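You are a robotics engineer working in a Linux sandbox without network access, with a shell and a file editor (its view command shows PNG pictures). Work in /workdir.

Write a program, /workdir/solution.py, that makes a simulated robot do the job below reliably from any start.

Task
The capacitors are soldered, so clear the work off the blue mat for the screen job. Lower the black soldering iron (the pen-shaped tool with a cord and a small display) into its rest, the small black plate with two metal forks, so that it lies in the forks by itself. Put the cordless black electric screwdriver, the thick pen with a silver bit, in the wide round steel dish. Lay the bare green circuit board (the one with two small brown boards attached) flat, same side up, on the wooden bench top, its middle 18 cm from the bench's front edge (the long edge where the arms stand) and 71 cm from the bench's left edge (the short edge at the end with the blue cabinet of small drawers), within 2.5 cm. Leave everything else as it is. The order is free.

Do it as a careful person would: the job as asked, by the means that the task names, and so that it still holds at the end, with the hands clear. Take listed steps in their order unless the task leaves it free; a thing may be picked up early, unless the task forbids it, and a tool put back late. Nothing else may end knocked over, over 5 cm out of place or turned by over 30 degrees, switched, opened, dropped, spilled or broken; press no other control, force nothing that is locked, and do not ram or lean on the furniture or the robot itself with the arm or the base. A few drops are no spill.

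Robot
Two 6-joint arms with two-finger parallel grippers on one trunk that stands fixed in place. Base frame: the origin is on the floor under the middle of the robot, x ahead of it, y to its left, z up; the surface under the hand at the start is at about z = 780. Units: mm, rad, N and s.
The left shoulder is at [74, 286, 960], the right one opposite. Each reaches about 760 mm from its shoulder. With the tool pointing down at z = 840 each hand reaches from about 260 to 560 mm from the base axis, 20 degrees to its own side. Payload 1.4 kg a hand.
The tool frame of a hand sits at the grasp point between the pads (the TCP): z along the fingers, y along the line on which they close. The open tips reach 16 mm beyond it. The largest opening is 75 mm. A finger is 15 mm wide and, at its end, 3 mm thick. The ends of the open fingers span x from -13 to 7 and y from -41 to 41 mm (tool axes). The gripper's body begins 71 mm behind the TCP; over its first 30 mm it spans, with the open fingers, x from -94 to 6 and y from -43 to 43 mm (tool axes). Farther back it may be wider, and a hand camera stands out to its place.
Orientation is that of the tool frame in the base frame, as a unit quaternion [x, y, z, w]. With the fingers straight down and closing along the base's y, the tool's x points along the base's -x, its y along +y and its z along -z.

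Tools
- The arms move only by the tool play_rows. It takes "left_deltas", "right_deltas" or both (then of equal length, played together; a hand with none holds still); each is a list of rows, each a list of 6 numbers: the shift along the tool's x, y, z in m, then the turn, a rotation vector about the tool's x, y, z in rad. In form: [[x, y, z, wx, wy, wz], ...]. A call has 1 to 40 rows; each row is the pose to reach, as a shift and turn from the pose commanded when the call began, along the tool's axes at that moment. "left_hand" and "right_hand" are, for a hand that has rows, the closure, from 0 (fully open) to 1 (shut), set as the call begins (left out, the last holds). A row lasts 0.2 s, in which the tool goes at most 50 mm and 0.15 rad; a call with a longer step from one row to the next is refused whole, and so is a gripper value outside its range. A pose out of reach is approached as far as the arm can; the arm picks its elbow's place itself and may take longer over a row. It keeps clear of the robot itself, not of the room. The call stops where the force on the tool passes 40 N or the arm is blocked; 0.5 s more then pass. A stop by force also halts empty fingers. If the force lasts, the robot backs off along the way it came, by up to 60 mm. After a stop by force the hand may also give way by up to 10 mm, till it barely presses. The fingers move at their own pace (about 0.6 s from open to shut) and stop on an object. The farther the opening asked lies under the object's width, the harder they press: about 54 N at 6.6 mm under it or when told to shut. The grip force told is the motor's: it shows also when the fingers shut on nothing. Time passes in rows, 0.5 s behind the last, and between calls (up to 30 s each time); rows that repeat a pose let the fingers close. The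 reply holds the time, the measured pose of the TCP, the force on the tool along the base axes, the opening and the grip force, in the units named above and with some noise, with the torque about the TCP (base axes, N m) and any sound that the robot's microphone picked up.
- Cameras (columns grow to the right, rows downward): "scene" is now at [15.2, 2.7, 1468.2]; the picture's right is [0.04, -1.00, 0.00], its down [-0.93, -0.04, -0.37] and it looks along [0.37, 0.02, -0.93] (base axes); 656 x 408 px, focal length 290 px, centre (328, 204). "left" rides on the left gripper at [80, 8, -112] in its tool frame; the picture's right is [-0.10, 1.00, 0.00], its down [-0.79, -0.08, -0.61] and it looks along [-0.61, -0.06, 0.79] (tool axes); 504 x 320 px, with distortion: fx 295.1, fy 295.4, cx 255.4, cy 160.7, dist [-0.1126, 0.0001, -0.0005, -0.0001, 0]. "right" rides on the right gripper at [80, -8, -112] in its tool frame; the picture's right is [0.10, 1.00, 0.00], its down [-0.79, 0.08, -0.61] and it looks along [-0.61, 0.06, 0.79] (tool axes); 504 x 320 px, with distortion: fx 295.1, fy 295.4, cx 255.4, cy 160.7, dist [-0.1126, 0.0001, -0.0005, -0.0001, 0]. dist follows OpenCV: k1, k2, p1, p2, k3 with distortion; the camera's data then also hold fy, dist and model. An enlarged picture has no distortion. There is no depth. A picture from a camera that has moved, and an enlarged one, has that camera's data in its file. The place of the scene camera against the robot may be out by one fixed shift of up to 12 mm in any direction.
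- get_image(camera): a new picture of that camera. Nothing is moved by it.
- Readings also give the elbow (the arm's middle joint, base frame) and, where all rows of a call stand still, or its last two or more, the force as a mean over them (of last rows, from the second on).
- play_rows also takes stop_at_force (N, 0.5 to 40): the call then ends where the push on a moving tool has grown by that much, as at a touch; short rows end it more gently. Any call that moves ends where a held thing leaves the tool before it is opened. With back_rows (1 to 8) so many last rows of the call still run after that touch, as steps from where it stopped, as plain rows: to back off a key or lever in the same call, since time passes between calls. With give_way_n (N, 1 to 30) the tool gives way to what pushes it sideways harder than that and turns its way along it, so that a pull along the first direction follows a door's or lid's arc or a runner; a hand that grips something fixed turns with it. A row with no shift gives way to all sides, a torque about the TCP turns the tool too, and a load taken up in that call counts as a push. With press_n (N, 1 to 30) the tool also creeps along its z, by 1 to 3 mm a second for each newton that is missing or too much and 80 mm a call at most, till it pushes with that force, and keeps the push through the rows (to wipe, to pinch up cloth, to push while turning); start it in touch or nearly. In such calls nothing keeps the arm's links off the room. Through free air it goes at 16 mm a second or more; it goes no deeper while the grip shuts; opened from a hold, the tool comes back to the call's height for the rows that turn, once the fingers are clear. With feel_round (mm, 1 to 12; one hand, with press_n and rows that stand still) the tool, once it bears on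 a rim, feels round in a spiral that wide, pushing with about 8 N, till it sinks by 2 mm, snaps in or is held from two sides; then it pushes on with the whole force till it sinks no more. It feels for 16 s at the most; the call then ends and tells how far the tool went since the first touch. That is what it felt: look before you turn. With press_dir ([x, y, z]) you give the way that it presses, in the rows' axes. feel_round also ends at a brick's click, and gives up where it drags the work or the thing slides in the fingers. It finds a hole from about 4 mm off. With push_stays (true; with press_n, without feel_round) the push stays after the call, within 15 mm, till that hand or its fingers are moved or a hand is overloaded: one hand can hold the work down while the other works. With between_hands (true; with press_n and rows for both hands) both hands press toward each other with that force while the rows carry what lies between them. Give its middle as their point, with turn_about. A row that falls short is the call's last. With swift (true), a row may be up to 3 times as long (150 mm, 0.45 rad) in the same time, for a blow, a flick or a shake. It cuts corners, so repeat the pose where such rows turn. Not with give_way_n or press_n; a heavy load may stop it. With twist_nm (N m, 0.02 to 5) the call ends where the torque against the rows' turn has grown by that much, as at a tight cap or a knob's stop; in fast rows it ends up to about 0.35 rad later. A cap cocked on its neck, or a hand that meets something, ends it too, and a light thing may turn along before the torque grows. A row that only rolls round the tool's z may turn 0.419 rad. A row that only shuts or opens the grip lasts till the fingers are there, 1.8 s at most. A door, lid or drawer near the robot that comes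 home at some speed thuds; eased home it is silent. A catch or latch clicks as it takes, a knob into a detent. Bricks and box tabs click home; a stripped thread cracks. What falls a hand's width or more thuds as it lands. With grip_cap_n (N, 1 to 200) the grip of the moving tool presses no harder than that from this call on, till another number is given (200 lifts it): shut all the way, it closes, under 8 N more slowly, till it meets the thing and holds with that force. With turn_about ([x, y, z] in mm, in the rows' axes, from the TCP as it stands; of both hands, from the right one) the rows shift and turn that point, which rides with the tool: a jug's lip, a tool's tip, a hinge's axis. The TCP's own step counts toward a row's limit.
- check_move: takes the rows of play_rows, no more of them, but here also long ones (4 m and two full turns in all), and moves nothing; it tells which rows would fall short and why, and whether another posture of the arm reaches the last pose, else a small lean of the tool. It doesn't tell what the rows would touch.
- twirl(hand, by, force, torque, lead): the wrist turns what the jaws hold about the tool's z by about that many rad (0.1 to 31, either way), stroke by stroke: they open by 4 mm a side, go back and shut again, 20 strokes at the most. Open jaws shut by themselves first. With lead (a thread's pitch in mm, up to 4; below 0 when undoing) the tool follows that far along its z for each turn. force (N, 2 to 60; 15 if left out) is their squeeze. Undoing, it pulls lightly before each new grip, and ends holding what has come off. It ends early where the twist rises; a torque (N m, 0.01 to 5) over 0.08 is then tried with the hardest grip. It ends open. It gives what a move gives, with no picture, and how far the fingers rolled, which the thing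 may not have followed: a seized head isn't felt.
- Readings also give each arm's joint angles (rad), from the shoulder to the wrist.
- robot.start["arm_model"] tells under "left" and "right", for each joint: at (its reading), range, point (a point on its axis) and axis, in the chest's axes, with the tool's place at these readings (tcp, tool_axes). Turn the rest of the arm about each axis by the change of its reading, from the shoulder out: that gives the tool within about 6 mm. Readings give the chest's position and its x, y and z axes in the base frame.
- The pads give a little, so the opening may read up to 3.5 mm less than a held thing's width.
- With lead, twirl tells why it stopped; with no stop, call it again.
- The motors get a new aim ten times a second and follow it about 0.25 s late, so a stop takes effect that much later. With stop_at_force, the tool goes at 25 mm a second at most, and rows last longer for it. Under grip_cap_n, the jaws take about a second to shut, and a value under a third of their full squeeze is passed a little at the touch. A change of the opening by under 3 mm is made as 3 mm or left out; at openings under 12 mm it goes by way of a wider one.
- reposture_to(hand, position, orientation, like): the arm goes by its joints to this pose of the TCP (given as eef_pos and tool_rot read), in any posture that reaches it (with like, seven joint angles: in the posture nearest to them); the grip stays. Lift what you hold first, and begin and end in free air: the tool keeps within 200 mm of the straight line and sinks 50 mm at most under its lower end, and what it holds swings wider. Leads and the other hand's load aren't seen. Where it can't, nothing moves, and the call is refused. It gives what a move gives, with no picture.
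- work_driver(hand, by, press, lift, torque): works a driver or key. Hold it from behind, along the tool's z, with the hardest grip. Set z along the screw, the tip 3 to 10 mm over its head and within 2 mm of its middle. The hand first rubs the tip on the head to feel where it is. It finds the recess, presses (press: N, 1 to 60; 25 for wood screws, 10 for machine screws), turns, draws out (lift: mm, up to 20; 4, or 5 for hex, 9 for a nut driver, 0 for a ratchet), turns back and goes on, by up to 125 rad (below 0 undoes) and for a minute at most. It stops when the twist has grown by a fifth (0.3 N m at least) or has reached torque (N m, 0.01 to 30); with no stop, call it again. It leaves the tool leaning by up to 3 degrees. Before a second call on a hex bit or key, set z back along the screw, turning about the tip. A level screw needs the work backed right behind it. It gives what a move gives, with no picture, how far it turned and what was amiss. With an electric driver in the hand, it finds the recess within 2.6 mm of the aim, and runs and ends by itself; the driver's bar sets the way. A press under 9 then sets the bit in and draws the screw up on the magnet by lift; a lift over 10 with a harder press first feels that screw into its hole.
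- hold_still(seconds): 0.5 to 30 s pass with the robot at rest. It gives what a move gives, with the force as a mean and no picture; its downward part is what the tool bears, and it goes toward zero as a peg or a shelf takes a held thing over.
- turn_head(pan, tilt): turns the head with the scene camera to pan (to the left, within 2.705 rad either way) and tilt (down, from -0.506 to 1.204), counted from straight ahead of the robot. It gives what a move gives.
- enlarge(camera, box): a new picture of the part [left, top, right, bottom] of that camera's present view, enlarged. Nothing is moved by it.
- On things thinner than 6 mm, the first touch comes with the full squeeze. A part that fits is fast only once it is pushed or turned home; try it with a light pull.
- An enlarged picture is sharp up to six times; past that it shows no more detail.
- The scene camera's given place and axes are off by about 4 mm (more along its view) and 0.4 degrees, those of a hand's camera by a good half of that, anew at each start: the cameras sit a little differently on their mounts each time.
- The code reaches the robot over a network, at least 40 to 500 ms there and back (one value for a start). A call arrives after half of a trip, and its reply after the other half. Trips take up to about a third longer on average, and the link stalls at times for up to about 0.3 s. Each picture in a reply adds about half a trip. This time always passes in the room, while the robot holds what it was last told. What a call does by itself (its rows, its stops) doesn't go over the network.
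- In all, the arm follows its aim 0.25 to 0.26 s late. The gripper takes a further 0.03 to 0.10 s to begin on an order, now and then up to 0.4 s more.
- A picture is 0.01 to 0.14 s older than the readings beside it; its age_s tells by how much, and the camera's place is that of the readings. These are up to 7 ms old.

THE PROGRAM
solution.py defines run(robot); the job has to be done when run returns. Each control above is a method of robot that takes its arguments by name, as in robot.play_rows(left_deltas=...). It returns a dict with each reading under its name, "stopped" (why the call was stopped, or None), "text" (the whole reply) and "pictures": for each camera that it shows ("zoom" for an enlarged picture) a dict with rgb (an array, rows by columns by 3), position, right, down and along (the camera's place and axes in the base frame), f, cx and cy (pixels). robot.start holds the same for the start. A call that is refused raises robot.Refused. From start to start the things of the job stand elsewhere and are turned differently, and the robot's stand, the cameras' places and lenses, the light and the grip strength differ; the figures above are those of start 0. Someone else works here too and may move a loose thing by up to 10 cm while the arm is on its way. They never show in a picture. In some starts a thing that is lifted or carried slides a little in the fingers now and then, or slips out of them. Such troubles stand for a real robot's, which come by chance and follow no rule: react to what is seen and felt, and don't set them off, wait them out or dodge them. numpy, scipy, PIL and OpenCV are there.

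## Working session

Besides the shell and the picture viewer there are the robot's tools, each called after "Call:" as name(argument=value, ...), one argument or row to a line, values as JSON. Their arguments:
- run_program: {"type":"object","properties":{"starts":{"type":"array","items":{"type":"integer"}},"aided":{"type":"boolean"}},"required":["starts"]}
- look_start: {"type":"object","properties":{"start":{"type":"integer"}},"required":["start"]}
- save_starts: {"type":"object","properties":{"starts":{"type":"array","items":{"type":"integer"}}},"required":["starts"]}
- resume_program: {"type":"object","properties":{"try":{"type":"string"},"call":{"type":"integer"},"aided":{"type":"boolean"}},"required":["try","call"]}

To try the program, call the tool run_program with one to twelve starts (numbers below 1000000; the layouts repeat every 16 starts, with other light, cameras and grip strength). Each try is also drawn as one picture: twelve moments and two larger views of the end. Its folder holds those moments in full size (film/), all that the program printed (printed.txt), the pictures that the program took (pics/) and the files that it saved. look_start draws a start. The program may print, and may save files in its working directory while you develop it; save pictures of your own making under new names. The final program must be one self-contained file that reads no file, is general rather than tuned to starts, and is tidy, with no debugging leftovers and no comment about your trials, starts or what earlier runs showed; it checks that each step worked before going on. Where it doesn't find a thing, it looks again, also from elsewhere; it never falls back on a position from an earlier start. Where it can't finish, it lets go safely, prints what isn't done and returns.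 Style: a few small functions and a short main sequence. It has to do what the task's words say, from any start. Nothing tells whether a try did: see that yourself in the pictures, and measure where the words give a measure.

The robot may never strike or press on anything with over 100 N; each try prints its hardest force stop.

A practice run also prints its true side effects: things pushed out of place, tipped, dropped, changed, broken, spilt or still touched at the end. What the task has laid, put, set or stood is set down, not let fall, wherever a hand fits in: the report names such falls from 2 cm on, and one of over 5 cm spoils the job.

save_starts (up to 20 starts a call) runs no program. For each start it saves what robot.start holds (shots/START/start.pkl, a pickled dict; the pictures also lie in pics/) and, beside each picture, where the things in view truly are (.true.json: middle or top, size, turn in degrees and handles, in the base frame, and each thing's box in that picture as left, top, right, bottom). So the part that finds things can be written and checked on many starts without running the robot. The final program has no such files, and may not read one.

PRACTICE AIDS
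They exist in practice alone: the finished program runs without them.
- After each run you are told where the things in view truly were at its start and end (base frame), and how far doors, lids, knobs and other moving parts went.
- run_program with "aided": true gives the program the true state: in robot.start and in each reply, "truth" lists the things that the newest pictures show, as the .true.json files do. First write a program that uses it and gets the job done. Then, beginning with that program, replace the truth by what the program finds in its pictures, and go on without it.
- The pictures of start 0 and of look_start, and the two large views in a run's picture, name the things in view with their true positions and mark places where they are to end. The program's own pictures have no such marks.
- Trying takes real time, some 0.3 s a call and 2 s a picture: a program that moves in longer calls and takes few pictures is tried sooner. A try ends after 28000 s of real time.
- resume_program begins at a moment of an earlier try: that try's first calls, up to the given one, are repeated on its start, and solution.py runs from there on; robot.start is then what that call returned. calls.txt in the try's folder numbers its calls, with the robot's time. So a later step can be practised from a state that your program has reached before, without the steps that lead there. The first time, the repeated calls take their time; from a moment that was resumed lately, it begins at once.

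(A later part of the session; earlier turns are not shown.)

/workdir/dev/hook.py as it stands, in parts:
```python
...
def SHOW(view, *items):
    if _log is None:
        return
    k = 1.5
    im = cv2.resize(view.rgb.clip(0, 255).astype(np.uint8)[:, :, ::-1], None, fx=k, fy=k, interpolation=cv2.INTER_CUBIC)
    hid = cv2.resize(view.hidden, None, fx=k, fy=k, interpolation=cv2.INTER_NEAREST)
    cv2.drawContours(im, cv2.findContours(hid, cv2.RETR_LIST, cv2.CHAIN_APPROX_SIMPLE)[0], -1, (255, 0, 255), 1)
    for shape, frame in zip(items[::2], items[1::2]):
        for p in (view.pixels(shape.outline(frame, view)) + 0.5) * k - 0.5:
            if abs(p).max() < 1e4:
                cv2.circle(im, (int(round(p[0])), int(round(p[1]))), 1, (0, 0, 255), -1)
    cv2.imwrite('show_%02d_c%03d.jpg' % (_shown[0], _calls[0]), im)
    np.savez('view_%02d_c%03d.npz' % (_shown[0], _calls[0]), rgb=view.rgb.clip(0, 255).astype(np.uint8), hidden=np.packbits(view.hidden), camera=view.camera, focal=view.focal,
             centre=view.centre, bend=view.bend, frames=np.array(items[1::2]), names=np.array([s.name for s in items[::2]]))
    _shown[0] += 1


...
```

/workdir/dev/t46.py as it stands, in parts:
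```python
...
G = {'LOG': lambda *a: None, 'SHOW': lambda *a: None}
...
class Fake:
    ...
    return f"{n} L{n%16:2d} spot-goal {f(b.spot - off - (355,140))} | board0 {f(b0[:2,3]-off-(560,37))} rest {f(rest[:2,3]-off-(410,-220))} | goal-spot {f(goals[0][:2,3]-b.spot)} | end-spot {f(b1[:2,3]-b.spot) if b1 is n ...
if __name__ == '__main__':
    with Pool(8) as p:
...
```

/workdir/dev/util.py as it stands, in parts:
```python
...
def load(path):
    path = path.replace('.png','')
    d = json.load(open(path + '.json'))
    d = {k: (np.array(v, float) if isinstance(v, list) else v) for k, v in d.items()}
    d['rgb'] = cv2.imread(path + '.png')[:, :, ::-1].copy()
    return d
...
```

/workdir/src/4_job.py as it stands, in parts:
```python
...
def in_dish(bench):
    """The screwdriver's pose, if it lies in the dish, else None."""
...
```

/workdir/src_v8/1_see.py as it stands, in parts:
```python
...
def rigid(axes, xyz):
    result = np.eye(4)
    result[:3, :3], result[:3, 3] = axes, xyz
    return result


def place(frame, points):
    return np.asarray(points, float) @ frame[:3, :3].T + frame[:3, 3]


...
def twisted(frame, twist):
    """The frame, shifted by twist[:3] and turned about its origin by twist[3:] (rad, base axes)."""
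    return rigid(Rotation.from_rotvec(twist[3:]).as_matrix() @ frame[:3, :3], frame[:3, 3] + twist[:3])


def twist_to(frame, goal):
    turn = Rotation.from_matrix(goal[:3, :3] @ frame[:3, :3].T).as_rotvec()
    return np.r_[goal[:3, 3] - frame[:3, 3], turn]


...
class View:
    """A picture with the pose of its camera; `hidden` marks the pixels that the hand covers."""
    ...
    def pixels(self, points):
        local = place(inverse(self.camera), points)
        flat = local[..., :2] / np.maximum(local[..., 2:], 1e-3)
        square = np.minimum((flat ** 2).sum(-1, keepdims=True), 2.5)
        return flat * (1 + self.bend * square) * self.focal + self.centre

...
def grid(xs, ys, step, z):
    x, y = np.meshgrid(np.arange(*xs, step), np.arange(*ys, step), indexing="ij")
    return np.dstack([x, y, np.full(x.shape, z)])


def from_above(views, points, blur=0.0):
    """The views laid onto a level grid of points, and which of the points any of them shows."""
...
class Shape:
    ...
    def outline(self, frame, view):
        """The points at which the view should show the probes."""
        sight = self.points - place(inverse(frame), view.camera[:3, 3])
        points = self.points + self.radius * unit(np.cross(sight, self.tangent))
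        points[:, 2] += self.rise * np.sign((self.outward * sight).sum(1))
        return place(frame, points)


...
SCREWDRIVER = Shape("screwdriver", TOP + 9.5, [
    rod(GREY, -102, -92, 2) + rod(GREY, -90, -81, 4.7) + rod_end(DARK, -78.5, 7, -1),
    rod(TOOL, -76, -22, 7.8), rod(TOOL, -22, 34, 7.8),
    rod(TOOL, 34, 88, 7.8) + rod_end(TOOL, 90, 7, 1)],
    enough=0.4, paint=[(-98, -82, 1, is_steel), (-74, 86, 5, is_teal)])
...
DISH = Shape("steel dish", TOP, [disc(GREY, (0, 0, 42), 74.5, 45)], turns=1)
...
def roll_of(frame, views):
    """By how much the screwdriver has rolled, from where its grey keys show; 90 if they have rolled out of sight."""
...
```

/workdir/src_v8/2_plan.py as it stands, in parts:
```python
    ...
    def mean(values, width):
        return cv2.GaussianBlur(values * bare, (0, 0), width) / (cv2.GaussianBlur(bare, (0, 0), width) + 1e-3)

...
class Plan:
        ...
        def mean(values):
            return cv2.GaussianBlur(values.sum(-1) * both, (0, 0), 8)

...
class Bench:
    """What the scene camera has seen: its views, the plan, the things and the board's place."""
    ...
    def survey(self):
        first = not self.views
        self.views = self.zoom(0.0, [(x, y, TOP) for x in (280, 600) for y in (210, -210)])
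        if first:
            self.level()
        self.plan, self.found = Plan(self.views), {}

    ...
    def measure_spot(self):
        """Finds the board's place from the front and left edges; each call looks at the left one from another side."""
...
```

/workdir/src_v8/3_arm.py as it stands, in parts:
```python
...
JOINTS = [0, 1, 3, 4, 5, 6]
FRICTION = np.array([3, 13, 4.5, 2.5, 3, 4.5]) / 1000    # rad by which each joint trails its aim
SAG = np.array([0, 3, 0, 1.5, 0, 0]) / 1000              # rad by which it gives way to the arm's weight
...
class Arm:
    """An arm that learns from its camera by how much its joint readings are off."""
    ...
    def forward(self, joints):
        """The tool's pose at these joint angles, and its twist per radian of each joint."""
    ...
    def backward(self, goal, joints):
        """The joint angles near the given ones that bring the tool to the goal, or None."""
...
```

```bash
cd /workdir && awk '$1>=232 && $1<=292' runs/030_start111/log.txt | grep -v "match\|check\|find \|seated\|placed" | cut -c1-210; ls runs/030_start111/show_* | sed 's/.*\///' | tr '\n' ' '
```

```text
232 JOB put the screwdriver in the dish
232 FAKE steel dish 23.33 59.46
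234 choose right 0.36 180 16 0 [335.5  48.6 821.2] -134.70
235     step [ 350. -320. 1000.] miss [-1.5 -1.6  3.3 -0.1 -1.   0.1] gap 24.90 
236     step [ 514.9 -163.8  877.6] miss [ 1.6 -0.6  8.8  0.3 -1.2 -0.4] gap 24.90 
237   grip 25 -> 24.90
238   locate right [ 0.9  0.3  0.1  0.1 -0.4 -0. ]
238 raised [ 559.5 -120.   788.1] [787.9 788.4] [ 558.2 -120.1  789.5]
238 refit [ 558.9 -120.9  789.5] -134.64 0.00 0.56
240 choose right 0.36 180 16 0 [335.5  48.7 821.2] -134.64
241     step [ 526.6 -153.6  850.8] miss [ 0.3 -1.2  9.1  0.2 -0.9 -0.1] gap 24.90 
242     step [ 532.8 -147.3  835.7] miss [ 0.9 -2.1  9.3  0.3 -0.8 -0.1] gap 24.90 
243     step [ 536.8 -143.3  825.9] miss [ 2.4 -0.8 10.2  0.1 -1.  -0.4] gap 24.90 
244   locate right [ 0.4  0.4 -0.3  0.   0.6  0.1]
244 refit [ 558.9 -120.8  789.5] -134.69 0.00 0.61
245     step [ 538.  -141.9  821.2] miss [ 3.  -0.2 11.   0.3 -1.1 -0. ] gap 24.90 
246     step [ 538.  -141.9  821.2] miss [ 0.5  0.2  0.5  0.1 -0.5  0. ] gap 24.90 
247     step [ 539.3 -140.9  816.9] miss [ 2.1 -0.2  6.9  0.2 -0.8 -0.3] gap 24.90 
248     step [ 539.1 -141.1  818.2] miss [ 2.  -0.3  4.   0.2 -0.7 -0.1] gap 24.90 
248 down 22.28
250     step [ 539.3 -142.2  829.5] miss [-1.4 -2.3  4.9 -0.1 -0.  -0.1] gap 24.90 
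251     step [ 535.6 -145.8  846.7] miss [ 2.5  0.5  8.9  0.3 -1.3 -0.2] gap 24.90 
252     step [ 523.5 -142.5  896.7] miss [ 2.9 -0.5  9.1  0.4 -1.1 -0. ] gap 24.90 
254     step [ 350. -320. 1000.] miss [-1.   0.2  6.4  0.1 -1.7 -0.3] gap 24.90 
255     step [ 150. -500. 1000.] miss [-3.4  1.   3.3 -1.  -1.1 -0.3] gap 24.90 
255 TROUBLE the fingers met something on their way down
261 JOB put the screwdriver in the dish
263 choose right 0.36 180 28 0 [312.2 -10.8 821.2] -134.70
264     step [ 350. -320. 1000.] miss [-1.9 -2.1  3.8 -0.  -1.  -0.4] gap 24.90 
265     step [ 545.2 -133.2  868. ] miss [ 2.3 -0.8 10.6  0.2 -1.4 -0.4] gap 24.90 
266   grip 25 -> 24.90
267   locate right [-1.4  0.1 -0.  -0.1 -0.2 -0.2]
267 raised [ 557.8 -119.5  790.5] [789. 792.] [ 558.1 -120.1  789.5]
267 refit [ 558.6 -120.6  789.5] -134.80 0.00 0.61
269 choose right 0.36 180 28 0 [312.2 -10.9 821.2] -134.80
270     step [ 560.2 -118.9  845. ] miss [-0.  -1.2 10.3  0.1 -1.   0.1] gap 24.90 
271     step [ 568.5 -110.6  832. ] miss [ 0.1 -2.   9.4  0.1 -0.8  0.1] gap 24.90 
272     step [ 573.9 -105.2  823.5] miss [ 2.4 -0.7 10.8  0.1 -1.1 -0.2] gap 24.90 
273   locate right [ 1.9  1.1 -1.8  0.4  0.1 -0.2]
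273 refit [ 559.  -120.9  789.5] -135.07 0.00 0.74
274     step [ 576.3 -103.7  819.4] miss [ 2.4 -0.5 11.4  0.2 -1.2 -0.1] gap 24.90 
275     step [ 576.3 -103.7  819.4] miss [ 0.8 -0.3  0.6 -0.  -0.3 -0.1] gap 24.90 
276     step [ 578.6 -102.3  815.4] miss [ 3.4  0.1 11.2  0.3 -0.8 -0. ] gap 24.90 
277     step [ 577.4 -103.6  819. ] miss [ 2.7 -0.9  5.1  0.1 -0.6 -0.3] gap 24.90 
277 down 25.37
279     step [ 577.5 -106.2  831.1] miss [ 2.4  0.1 10.6  0.4 -1.2 -0.1] gap 24.90 
280     step [ 571.3 -112.1  846.9] miss [ 1.1 -0.2  9.4  0.2 -0.8 -0.3] gap 24.90 
281     step [ 559.  -109.7  896.9] miss [ 2.7 -2.9  8.9  0.2 -1.2 -0.1] gap 24.90 
283     step [ 350. -320. 1000.] miss [-1.2  0.6  6.7  0.3 -1.5 -0.2] gap 24.90 
284     step [ 150. -500. 1000.] miss [-3.5 -0.   5.3 -1.3 -1.4 -0.3] gap 24.90 
284 TROUBLE the fingers met something on their way down
290 JOB put the screwdriver in the dish
292 choose right 0.36 180 10 0 [312.2 -10.8 821.2] -134.69
show_00_c021.jpg show_01_c025.jpg show_02_c039.jpg show_03_c045.jpg show_04_c054.jpg show_05_c059.jpg show_06_c067.jpg show_07_c073.jpg show_08_c087.jpg show_09_c091.jpg show_100_c822.jpg show_101_c831.jpg show_102_c838.jpg show_103_c844.jpg show_104_c858.jpg show_105_c862.jpg show_106_c866.jpg show_107_c880.jpg show_108_c884.jpg show_109_c888.jpg show_10_c105.jpg show_11_c111.jpg show_12_c123.jpg show_13_c128.jpg show_14_c128.jpg show_15_c151.jpg show_16_c165.jpg show_17_c171.jpg show_18_c183.jpg show_19_c188.jpg show_20_c188.jpg show_21_c200.jpg show_22_c206.jpg show_23_c220.jpg show_24_c224.jpg show_25_c238.jpg show_26_c244.jpg show_27_c249.jpg show_28_c253.jpg show_29_c267.jpg show_30_c273.jpg show_31_c278.jpg show_32_c282.jpg show_33_c296.jpg show_34_c302.jpg show_35_c314.jpg show_36_c318.jpg show_37_c332.jpg show_38_c338.jpg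 show_39_c343.jpg show_40_c347.jpg show_41_c361.jpg show_42_c367.jpg show_43_c373.jpg show_44_c377.jpg show_45_c391.jpg show_46_c397.jpg show_47_c410.jpg show_48_c414.jpg show_49_c428.jpg show_50_c434.jpg show_51_c439.jpg show_52_c443.jpg show_53_c457.jpg show_54_c463.jpg show_55_c471.jpg show_56_c475.jpg show_57_c489.jpg show_58_c495.jpg show_59_c500.jpg show_60_c504.jpg show_61_c518.jpg show_62_c524.jpg show_63_c541.jpg show_64_c546.jpg show_65_c546.jpg show_66_c557.jpg show_67_c563.jpg show_68_c577.jpg show_69_c581.jpg show_70_c592.jpg show_71_c599.jpg show_72_c605.jpg show_73_c619.jpg show_74_c623.jpg show_75_c627.jpg show_76_c641.jpg show_77_c645.jpg show_78_c649.jpg show_79_c663.jpg show_80_c667.jpg show_81_c671.jpg show_82_c685.jpg show_83_c689.jpg show_84_c693.jpg show_85_c707.jpg show_86_c711.jpg show_87_c715.jpg show_88_c729.jpg show_89_c733.jpg show_90_c737.jpg show_91_c751.jpg show_92_c755.jpg show_93_c759.jpg show_94_c773.jpg show_95_c777.jpg show_96_c791.jpg show_97_c798.jpg show_98_c804.jpg show_99_c818.jpg 
```

```bash
cd /workdir && grep -h "!! TEXT" runs/030_start11[01]/log.txt | cut -c1-520; echo; awk '$1>=70 && $1<=106' runs/030_start111/log.txt | grep  "step\|TEXT" | cut -c1-130; echo; awk '$1>=17 && $1<=42' runs/030_start110/log.txt | grep  "step\|TEXT" | cut -c1-130; echo; grep -l "out of reach, appr" runs/*/log.txt | tr '\n' ' '
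```

```text
 24 !! TEXT left hand out of reach, approached as far as the arm can: row 5 (row 5: joint 4 at its end (1 is at the shoulder); short by 6.0 mm and 0.0 rad) | left joints allow a turn about the tool's z of: [0.0, -0.873]
 90 !! TEXT right hand out of reach, approached as far as the arm can: row 3 (row 3: joint 4 at its end (1 is at the shoulder); short by 17.0 mm and 0.0 rad) | right joints allow a turn about the tool's z of: [0.0, -0.349]
889 !! TEXT right hand out of reach, approached as far as the arm can: row 19 (row 19: joint 4 at its end (1 is at the shoulder); short by 3.0 mm and 0.017 rad) | right joints allow a turn about the tool's z of: [2.094, -2.094]

 70     step [349.1 147.4 809.2] miss [ 0.9  1.5 -0.1  0.1  0.   0.1] gap 37.00 
 71     step [340.  141.  823.3] miss [ 0.9  0.   0.1  0.1  0.  -0.1] gap 37.00 
 72     step [328.5 136.2 873.3] miss [ 0.6  0.3 -1.5 -0.   0.4  0.3] gap 37.00 
 74     step [ 350. -320. 1000.] miss [ 0.2  1.4  5.7  0.2 -1.5  0.2] gap 37.00 
 75     step [ 150. -500. 1000.] miss [ 0.7  0.7  2.6 -0.9 -0.5 -0.1] gap 37.00 
 84     step [ 350. -320. 1000.] miss [-0.3 -0.6 -1.7  0.   0.1 -0. ] gap 37.00 
 85     step [ 530.2 -230.8  868.2] miss [ 0.8 -1.2 -0.2 -0.3 -0.2 -0.1] gap 37.00 
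 88     step [ 537.7 -239.1  875.1] miss [-0.5 -0.5 -3.9 -0.2  0.4  0.1] gap 27.90 
 89     step [ 538.3 -246.5  891.5] miss [ 0.   1.8 -1.8 -0.1  0.3 -0.1] gap 27.90 
 90 !! TEXT right hand out of reach, approached as far as the arm can: row 3 (row 3: joint 4 at its end (1 is at the shoulder); sh
 90     step [ 527.  -241.3  941.5] miss [  6.5  -2.3 -46.6   0.    1.1   0. ] gap 27.90 
 92     step [ 350. -320. 1000.] miss [ 0.8  0.   7.4  0.1 -2.1 -0.6] gap 27.90 
 93     step [ 150. -500. 1000.] miss [-2.1 -0.3  5.2 -1.3 -1.4 -0.3] gap 27.90 
102     step [ 350. -320. 1000.] miss [-2.  -1.4  4.3 -0.1 -1.1 -0.4] gap 27.90 
103     step [ 539.  -166.4  868.2] miss [ 2.6 -1.6 10.4 -0.  -1.3 -0.4] gap 27.90 

 18     step [ 350.  320. 1000.] miss [-0.1 -0.4 -1.1 -0.2  0.2  0. ] gap 74.90 
 19     step [473.1  55.6 884.4] miss [ 1.3 -0.1  0.7 -0.  -0.1 -0. ] gap 74.90 
 22     step [472.7  58.  887.8] miss [-0.4  0.   1.6 -0.   0.1 -0.1] gap 36.70 
 23     step [469.5  55.7 905.4] miss [ 1.   0.5  1.5 -0.  -0.3  0.2] gap 36.70 
 24 !! TEXT left hand out of reach, approached as far as the arm can: row 5 (row 5: joint 4 at its end (1 is at the shoulder); sho
 24     step [457.1  54.2 955.4] miss [ -0.2   1.9 -17.1   0.5   0.9  -0.1] gap 36.70 
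 26     step [ 350.  320. 1000.] miss [-0.3 -0.3  4.4 -0.4 -1.6  0.5] gap 36.70 
 27     step [ 150.  500. 1000.] miss [-4.9 -2.8  1.5  0.7 -1.1  0.2] gap 36.70 
 36     step [ 350.  320. 1000.] miss [-1.4  0.7  1.7 -0.1 -0.7  0.1] gap 36.70 
 37     step [499.1  72.3 875.7] miss [ 1.  -3.2  7.7 -1.2 -1.  -0.1] gap 36.70 
 42     step [514.1  81.8 851.7] miss [ 1.5 -2.4  8.7 -0.6 -1.   0.1] gap 36.70 

runs/010_start8/log.txt runs/016_start45/log.txt runs/030_start110/log.txt runs/030_start111/log.txt 
```

```bash
cd /workdir && ls shots | head -3; cat > dev/t48.py <<'E'
"""true command after an out-of-reach reply, against the friction model"""
import sys, glob, pickle, numpy as np, types
from scipy.spatial.transform import Rotation
from t46 import G
globals().update({k: v for k, v in G.items() if not k.startswith('__')})
np.set_printoptions(precision=3, suppress=True, linewidth=200)
start = pickle.load(open(sorted(glob.glob('/workdir/shots/*/start.pkl'))[0], 'rb'))
for run, call in (('030_start111', 90), ('030_start110', 24), ('030_start111', 889)):
    rows = [eval(l) for l in open(f'/workdir/runs/{run}/raw.txt')]
    side = [r for r in rows if r[0] == call][0][1]
    rows = [r for r in rows if r[1] == side]
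    arm = Arm(types.SimpleNamespace(start=start), side)
    i = [r[0] for r in rows].index(call)
    J = lambda r: np.array(r[5])[JOINTS]
    P = lambda r: rigid(Rotation.from_quat(r[4]).as_matrix(), r[3])
    way = np.sign(J(rows[i]) - J(rows[i - 1]))
    print(run, call, 'joints', J(rows[i]), 'way', way, 'range', arm.range[2])
    q = arm.backward(P(rows[i]), J(rows[i]))
    for name, cmd in (('measured', P(rows[i])), ('model', arm.forward(q + way * FRICTION - SAG)[0])):
        res = []
        for a, b in zip(rows[i:i + 12], rows[i + 1:i + 13]):
            cmd = cmd @ twisted(np.eye(4), np.array(b[2]) * [1000, 1000, 1000, 1, 1, 1])
            w = np.sign(J(b) - J(a)) * (np.abs(J(b) - J(a)) > 0.0012)
            if np.abs(b[2]).max() > 0.008:
                res.append(twist_to(arm.forward(arm.backward(cmd, J(b)) - w * FRICTION + SAG)[0], P(b)) * [1, 1, 1, 57, 57, 57])
        print('   ', name, np.mean(res, 0).round(1), len(res))
mins = []
for f in glob.glob('/workdir/runs/02[678]*/raw.txt'):
    mins.append(min(eval(l)[5][3] for l in open(f)))
print('least elbow', np.sort(mins))
E
cd dev && python3 t48.py; cd .. && python3 - <<'E'
import cv2, numpy as np
r='/workdir/runs/030_start111/'
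n=['show_72_c605','show_73_c619','show_74_c623','show_77_c645','show_68_c577','show_69_c581']
ims=[cv2.resize(cv2.imread(r+x+'.jpg'),(640,406)) for x in n[1:5]]
for im,x in zip(ims,n[1:5]): cv2.putText(im,x,(4,18),0,.6,(0,0,255),2)
cv2.imwrite('/workdir/v/a.png',np.vstack([np.hstack(ims[i:i+2]) for i in (0,2)]))
E
```

```text
0
1
10
030_start111 90 joints [ 0.051  0.986  0.709  1.538  1.105 -1.641] way [ 1. -1. -1.  1. -1.  1.] range [0.035 3.054]
    measured [ 2.1 -0.2  9.5  0.2 -1.5 -0.3] 10
    model [ 0.5 -2.3  2.4  0.  -0.5 -0.2] 10
030_start110 24 joints [0.539 0.929 0.621 1.525 1.791 1.108] way [ 1.  0. -1.  1.  0.  1.] range [0.035 3.054]
    measured [ 0.3 -2.3  7.  -0.4 -1.1  0.2] 10
    model [ 0.2 -0.4  5.1 -0.2 -0.8  0.1] 10
030_start111 889 joints [-0.094  0.291  1.499  1.527  1.585 -0.023] way [-1.  1. -1.  1. -1. -1.] range [0.035 3.054]
    measured [ 1.   0.1  0.7 -0.4 -0.7  0.1] 1
    model [-0.1  0.8  1.7 -0.6 -1.1  0.1] 1
least elbow [0.675 0.721 0.768 0.778 0.782 0.787 0.791 0.792 0.803 0.806 0.81  0.817 0.822 0.84  0.848 0.848 0.85  0.857 0.86  0.864 0.867 0.869 0.871 0.88  0.881 0.885 0.92  0.927]
```

View /workdir/v/a.png

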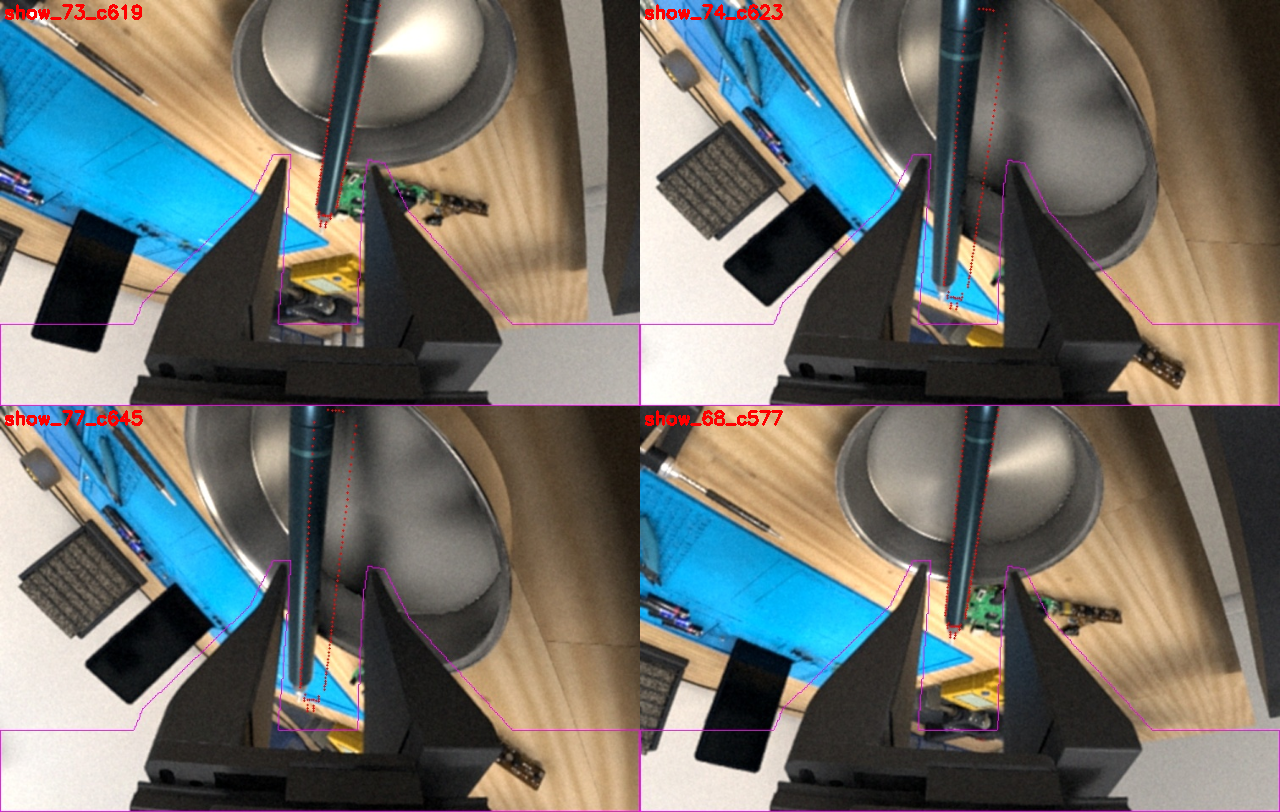

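```bash
cd /workdir && awk '$1>=560 && $1<=830' runs/030_start111/log.txt | grep "raised\|refit\|locate\|stroke\|screwdriver placed" | awk '!s[$0]++' | cut -c1-120 | head -36; python3 - <<'E'
import glob, pickle, numpy as np
np.set_printoptions(precision=3, suppress=True, linewidth=200)
s = pickle.load(open('/workdir/shots/0/start.pkl','rb'))
print(np.array(s['arm_model']['right']['range']).T)
print(np.sort([max(eval(l)[5][4] for l in open(f)) for f in glob.glob('/workdir/runs/02[678]*/raw.txt')]))
E
```

```text
571 screwdriver placed? [309.2 -13.  820.2] -133.70 -15.00 0.76
573 stroke right 4 [ 35. -35.]
577   locate right [ 0.9  0.1  1.1  0.4 -0.1  0.1]
577 raised [309.9 -12.8 819.4] [837.1 801.6] [309.2 -13.  820.2]
577 refit [309.9 -12.8 819.4] -134.41 -12.83 0.65
581   locate right [-7.3 -4.2  8.2 -3.3  2.7 -1.8]
581 refit [313.3 -17.4 823.2] -133.34 -12.10 0.78
613 screwdriver placed? [320.3 -15.6 821.5] -128.60 -15.00 0.73
615 stroke right 4 [ 35. -35.]
619   locate right [12.7  1.  -2.6  1.1 -1.8  0.3]
619 raised [320.2 -15.4 822. ] [839.  805.1] [320.3 -15.6 821.5]
619 refit [320.2 -15.4 822. ] -129.54 -12.25 0.62
623   locate right [-8.7 -8.9  7.1 -1.6  1.6 -0.4]
623 refit [321.7 -17.  823.5] -128.55 -11.56 0.22
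635 screwdriver placed? [320.3 -15.6 821.5] -128.61 -15.00 0.73
637 stroke right 4 [ 35. -35.]
641   locate right [11.7  5.3 -4.7  1.1 -1.4  0.1]
641 raised [320.5 -15.4 821.4] [838.8 804. ] [320.3 -15.6 821.5]
641 refit [320.6 -15.4 821.4] -129.46 -12.54 0.65
645   locate right [-10.5  -8.1   6.5  -1.2   1.   -0.5]
645 refit [323.1 -18.3 824.1] -128.30 -11.73 0.23
657 screwdriver placed? [320.3 -15.6 821.5] -128.60 -15.00 0.73
659 stroke right 4 [ 35. -35.]
663   locate right [12.6  5.4 -4.6  0.8 -1.1  0.1]
663 raised [320.4 -15.4 821.6] [839.  804.3] [320.3 -15.6 821.5]
663 refit [320.4 -15.4 821.6] -129.45 -12.55 0.68
667   locate right [-9.2 -4.7  5.6 -0.9  0.6 -0.2]
667 refit [322.7 -18.  824.1] -128.32 -11.76 0.22
679 screwdriver placed? [320.3 -15.6 821.5] -128.60 -15.00 0.73
681 stroke right 4 [ 35. -35.]
685   locate right [10.6  2.6 -4.   0.6 -0.7  0. ]
685 raised [320.4 -15.4 821.6] [839.  804.2] [320.3 -15.6 821.5]
685 refit [320.4 -15.4 821.6] -129.47 -12.56 0.69
689   locate right [-7.9  6.5  2.9 -0.4 -0.   0.1]
689 refit [322.  -17.1 823.2] -131.69 -14.05 0.28
701 screwdriver placed? [320.3 -15.6 821.5] -128.62 -15.00 0.73
[[-2.583 -1.536  0.     0.035 -1.536  0.035 -2.059]
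 [ 3.019  2.059  0.     3.054  1.536  3.107  2.059]]
[1.421 1.421 1.422 1.422 1.424 1.426 1.426 1.426 1.428 1.428 1.429 1.433 1.433 1.435 1.438 1.44  1.442 1.443 1.443 1.445 1.449 1.457 1.461 1.466 1.48  1.482 1.487 1.491]
```

```bash
cd /workdir && python3 - <<'E'
import glob,re
for f in sorted(glob.glob('runs/02[3-9]*/log.txt')+glob.glob('runs/030*/log.txt')):
    L=open(f).read().split('\n'); job=None; seq=[]; m=None
    for l in L:
        w=l.split()
        if len(w)<2: continue
        if w[1]=='JOB': job=w[2]; k=0
        if job=='leave':
            if w[1]=='match': m=w[2]
            if w[1]=='stroke': seq.append('\n   '+w[2][0]+w[3])
            if w[1]=='locate': seq.append('m'+m+'['+','.join('%.0f'%float(x) for x in re.findall(r'-?\d+\.\d*',l.split('[')[1]))+']')
            if w[1]=='refit': seq.append('fit'+w[-1])
    if seq: print(f.split('/')[1],' '.join(seq))
E
```

```text
024_start1013 
   r4 m0.68[-0,0,1,0,0,0] fit0.69 m0.72[-3,2,0,0,0,0] fit0.85 
   r4 m0.68[3,-2,-1,-0,-0,-0] fit0.67 m0.60[-3,1,1,0,1,0] fit0.78 
   r4 m0.67[3,-2,-1,-0,-0,-0] fit0.79 m0.54[-3,2,1,0,0,0] fit0.70 
   r4 m0.67[3,-2,-1,-0,-0,-0] fit0.76 m0.43[-2,3,-2,1,-0,0] fit0.71
028_start73 
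   r4 m0.61[0,-1,-0,0,-1,0] fit0.61 m0.82[2,-13,2,0,-1,1] fit0.69
030_start108 
   r4 m0.73[-1,-1,1,0,-0,0] fit0.61 fit0.48 
   r4 m0.73[-0,0,0,-0,-0,-0] fit0.62 fit0.51 
   r4 m0.72[-0,-0,-0,0,-0,0] fit0.59 fit0.44 
   r4 m0.71[0,-0,-0,0,0,0] fit0.58 m0.64[1,-8,-2,-0,-1,0] fit0.76
030_start111 
   r4 m0.63[1,0,1,0,-0,0] fit0.65 m0.53[-7,-4,8,-3,3,-2] fit0.78 
   r4 m0.63[13,1,-3,1,-2,0] fit0.62 m0.48[-9,-9,7,-2,2,-0] fit0.22 
   r4 m0.63[12,5,-5,1,-1,0] fit0.65 m0.54[-10,-8,6,-1,1,-0] fit0.23 
   r4 m0.62[13,5,-5,1,-1,0] fit0.68 m0.54[-9,-5,6,-1,1,-0] fit0.22 
   r4 m0.63[11,3,-4,1,-1,0] fit0.69 m0.62[-8,6,3,-0,-0,0] fit0.28 
   r4 m0.63[8,-6,-4,0,-0,-0] fit0.65 m0.55[-9,0,7,-0,0,-0] fit0.27 
   r4 m0.63[9,-1,-5,0,-0,-0] fit0.65 m0.62[-7,7,4,0,-0,0] fit0.16 
   r4 m0.64[6,-6,-4,-0,0,-0] fit0.62 m0.59[-6,6,6,0,0,0] fit0.18 
   r4 m0.64[6,-5,-6,-0,0,-0] fit0.66 m0.61[-6,6,5,1,-0,0] fit0.71 
   r4 m0.63[5,-6,-6,-0,1,-0] fit0.66 m0.62[-5,6,4,1,-0,1] fit0.68 
   r4 m0.63[4,-6,-5,-1,1,-0] fit0.61 fit0.18 
   r4 m0.63[0,-0,-0,0,0,0] fit0.66 m0.39[-12,39,22,12,-5,8] fit0.28
```

```bash
cd /workdir/dev && cat > t49.py <<'E'
import sys, glob, re, numpy as np, cv2
from t46 import G
globals().update({k: v for k, v in G.items() if not k.startswith('__')})
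def load(f):
    z = np.load(f); v = View.__new__(View)
    v.rgb = z['rgb'].astype(np.float32); v.hidden = np.unpackbits(z['hidden'])[:v.rgb.shape[0] * v.rgb.shape[1]].reshape(v.rgb.shape[:2])
    v.camera, v.focal, v.centre, v.bend = z['camera'], z['focal'], z['centre'], float(z['bend'])
    return v, z['frames'], z['names']
if __name__ == '__main__':
  tiles = []
  for run, call in (('030_start111', 623), ('030_start111', 689), ('030_start111', 733), ('028_start73', None)):
    L = open(f'/workdir/runs/{run}/log.txt').read().split('\n')
    if call is None: call = int([l for l in L if ' locate ' in l][-1].split()[0])
    miss = np.array([float(x) for x in re.findall(r'-?\d+\.\d*', [l for l in L if l.startswith('%3d   locate' % call)][0].split('[')[1])])
    files = sorted(glob.glob(f'/workdir/runs/{run}/view_*.npz'), key=lambda f: int(f.split('_')[-2]))
    i = [k for k, f in enumerate(files) if f.endswith('c%03d.npz' % call)][0]
    v, _, _ = load(files[i]); rod_ = load(files[i - 1])[1][0]
    dish = [fr[0] for _, fr, n in map(load, files[:i]) if len(n) and n[0] == 'steel dish'][-1]
    im = v.rgb.astype(np.uint8)[:, :, ::-1].copy(); k = 1.27; im = cv2.resize(im, None, fx=k, fy=k)
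    post = v.camera; tool = post @ np.linalg.inv(rigid(np.array([[0.10, 1.00, 0.00], [-0.79, 0.08, -0.61], [-0.61, 0.06, 0.79]]).T, (80, -8, -112)))
    pre = twisted(tool, -miss / [1, 1, 1, 57, 57, 57]) @ np.linalg.inv(tool) @ post
    for cam, col in ((post, (0, 0, 255)), (pre, (0, 255, 0))):
        v.camera = cam
        for sh, fr in ((SCREWDRIVER, rod_), (DISH, dish)):
            for p in v.pixels(sh.outline(fr, v)) * k: cv2.circle(im, tuple(np.clip(p, -99, 2000).astype(int).tolist()), 1, col, -1)
    cv2.putText(im, f'{run} {call} red: located, green: before', (4, 18), 0, .55, (0, 255, 255), 2); tiles.append(im)
  cv2.imwrite('/workdir/v/a.png', np.vstack([np.hstack(tiles[i:i+2]) for i in range(0, len(tiles), 2)]))
E
python3 t49.py
```

```text
(no output)
```

View /workdir/v/a.png

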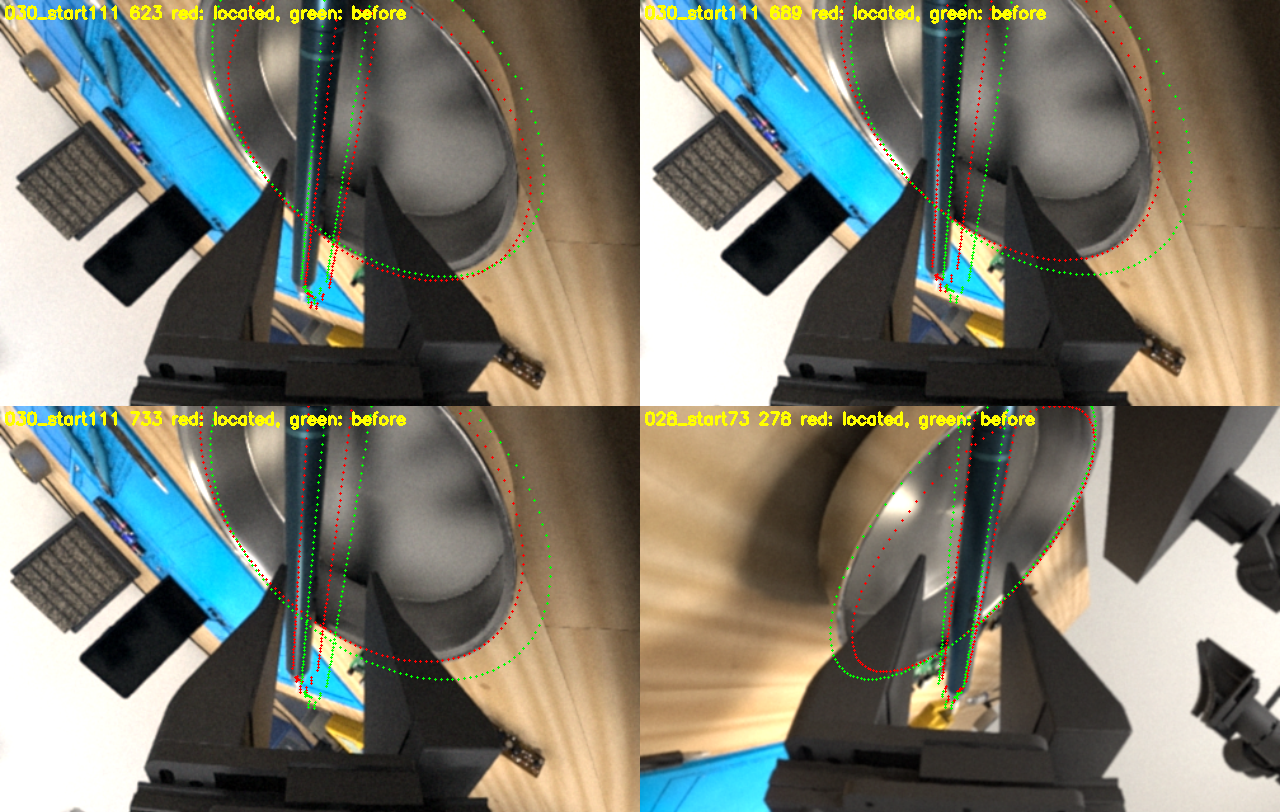

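```bash
cd /workdir && grep "TRUTH" runs/030_start111/log.txt | grep -o "^ *[0-9]* \|'electric screwdriver': ([^)]*)" | tr '\n' ' ' | sed "s/ \+\([0-9]\+\)  *'electric screwdriver'/\n\1/g" | grep ":" | sed 's/).*/)/' ; cat dev/hook_roll.py; cd dev && python3 - <<'E'
import cv2, numpy as np, util, glob
from t46 import G
tiles=[]
for run in ('030_start111','030_start110','030_start119'):
    L=open(f'/workdir/runs/{run}/log.txt').read().split('\n')
    import re
    P=[l for l in L if 'screwdriver placed?' in l]
    zs=sorted(glob.glob(f'/workdir/runs/{run}/pics/*_zoom.png')); print(run,len(zs), zs[-1])
E
```

```text
3: ([552.0, -124.0, 790.0], -135.0, 0)
546: ([307.0, -14.0, 859.0], -135.0, 19)
557: ([303.0, -16.0, 821.0], -135.0, 24)
563: ([303.0, -16.0, 821.0], -135.0, 32)
599: ([320.0, -24.0, 823.0], -129.0, 40)
605: ([314.0, -18.0, 821.0], -130.0, 33)
798: ([326.0, -26.0, 826.0], -125.0, 24)
804: ([316.0, -16.0, 822.0], -127.0, 62)
838: ([326.0, -25.0, 826.0], -123.0, 10)
844: ([317.0, -17.0, 822.0], -124.0, 92)


# experiment: roll the screwdriver on purpose first
_plan = None
_roll_of, _roll_back = roll_of, roll_back
TRIES = 10


def roll_of(frame, views):
    global _plan
    if _plan is None:
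        _plan = [[70, 70], [-70, -70], [70, 70, 70], [-70, -70, -50]][int(abs(frame[0, 3] * 100)) % 4]
        LOG('PLAN', _plan)
    real = _roll_of(frame, views)
    return -_plan[0] if _plan else real


def roll_back(arms, bench, job):
    _roll_back(arms, bench, job)
    if _plan:
        _plan.pop(0)
030_start111 117 /workdir/runs/030_start111/pics/947_zoom.png
030_start110 45 /workdir/runs/030_start110/pics/448_zoom.png
030_start119 41 /workdir/runs/030_start119/pics/448_zoom.png
```

```bash
cd /workdir/dev && cat > t50.py <<'E'
import sys, glob, re, numpy as np, cv2, util
from t46 import G
globals().update({k: v for k, v in G.items() if not k.startswith('__')})
from t46 import Fake
tiles = []
for run, picks in (('030_start111', (-12, -11, -4, -3)), ('030_start110', (-1,)), ('030_start119', (-1,))):
    d = '/workdir/runs/' + run
    r = Fake(d); b = Bench(r); b.survey(); b.measure_spot()
    scenes, zooms = r.scenes, r.zooms
    for p in picks:
        k = len(scenes) + p
        r.scenes, r.zooms = scenes[k:k + 1], zooms[4 * k:4 * k + 4]
        b.survey(); f = in_dish(b)
        out = []; G['LOG'] = lambda *a: out.append(a)
        roll = roll_of(f, b.views)
        im = from_above(b.views, place(f, grid((-115, 100), (-22, 22), 0.35, 0.0)))[0].clip(0, 255).astype(np.uint8).transpose(1, 0, 2)[::-1, :, ::-1].copy()
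        cv2.putText(im, f'{run[-4:]} {scenes[k][-13:-10]} {out[-1][1]} {out[-1][2]:.1f}', (4, 16), 0, .55, (0, 0, 255), 2); tiles.append(im)
cv2.imwrite('/workdir/v/a.png', np.vstack([np.hstack(tiles[i:i+2]) for i in range(0, len(tiles), 2)]))
E
python3 t50.py; grep -n "JOB" ../runs/030_start111/log.txt | tail -13 | cut -d: -f2 | cut -c1-14 | tr '\n' ';'
```

```text
512 JOB put th;571 JOB leave ;613 JOB leave ;635 JOB leave ;657 JOB leave ;679 JOB leave ;701 JOB leave ;723 JOB leave ;745 JOB leave ;767 JOB leave ;812 JOB leave ;852 JOB leave ;874 JOB leave ;
```

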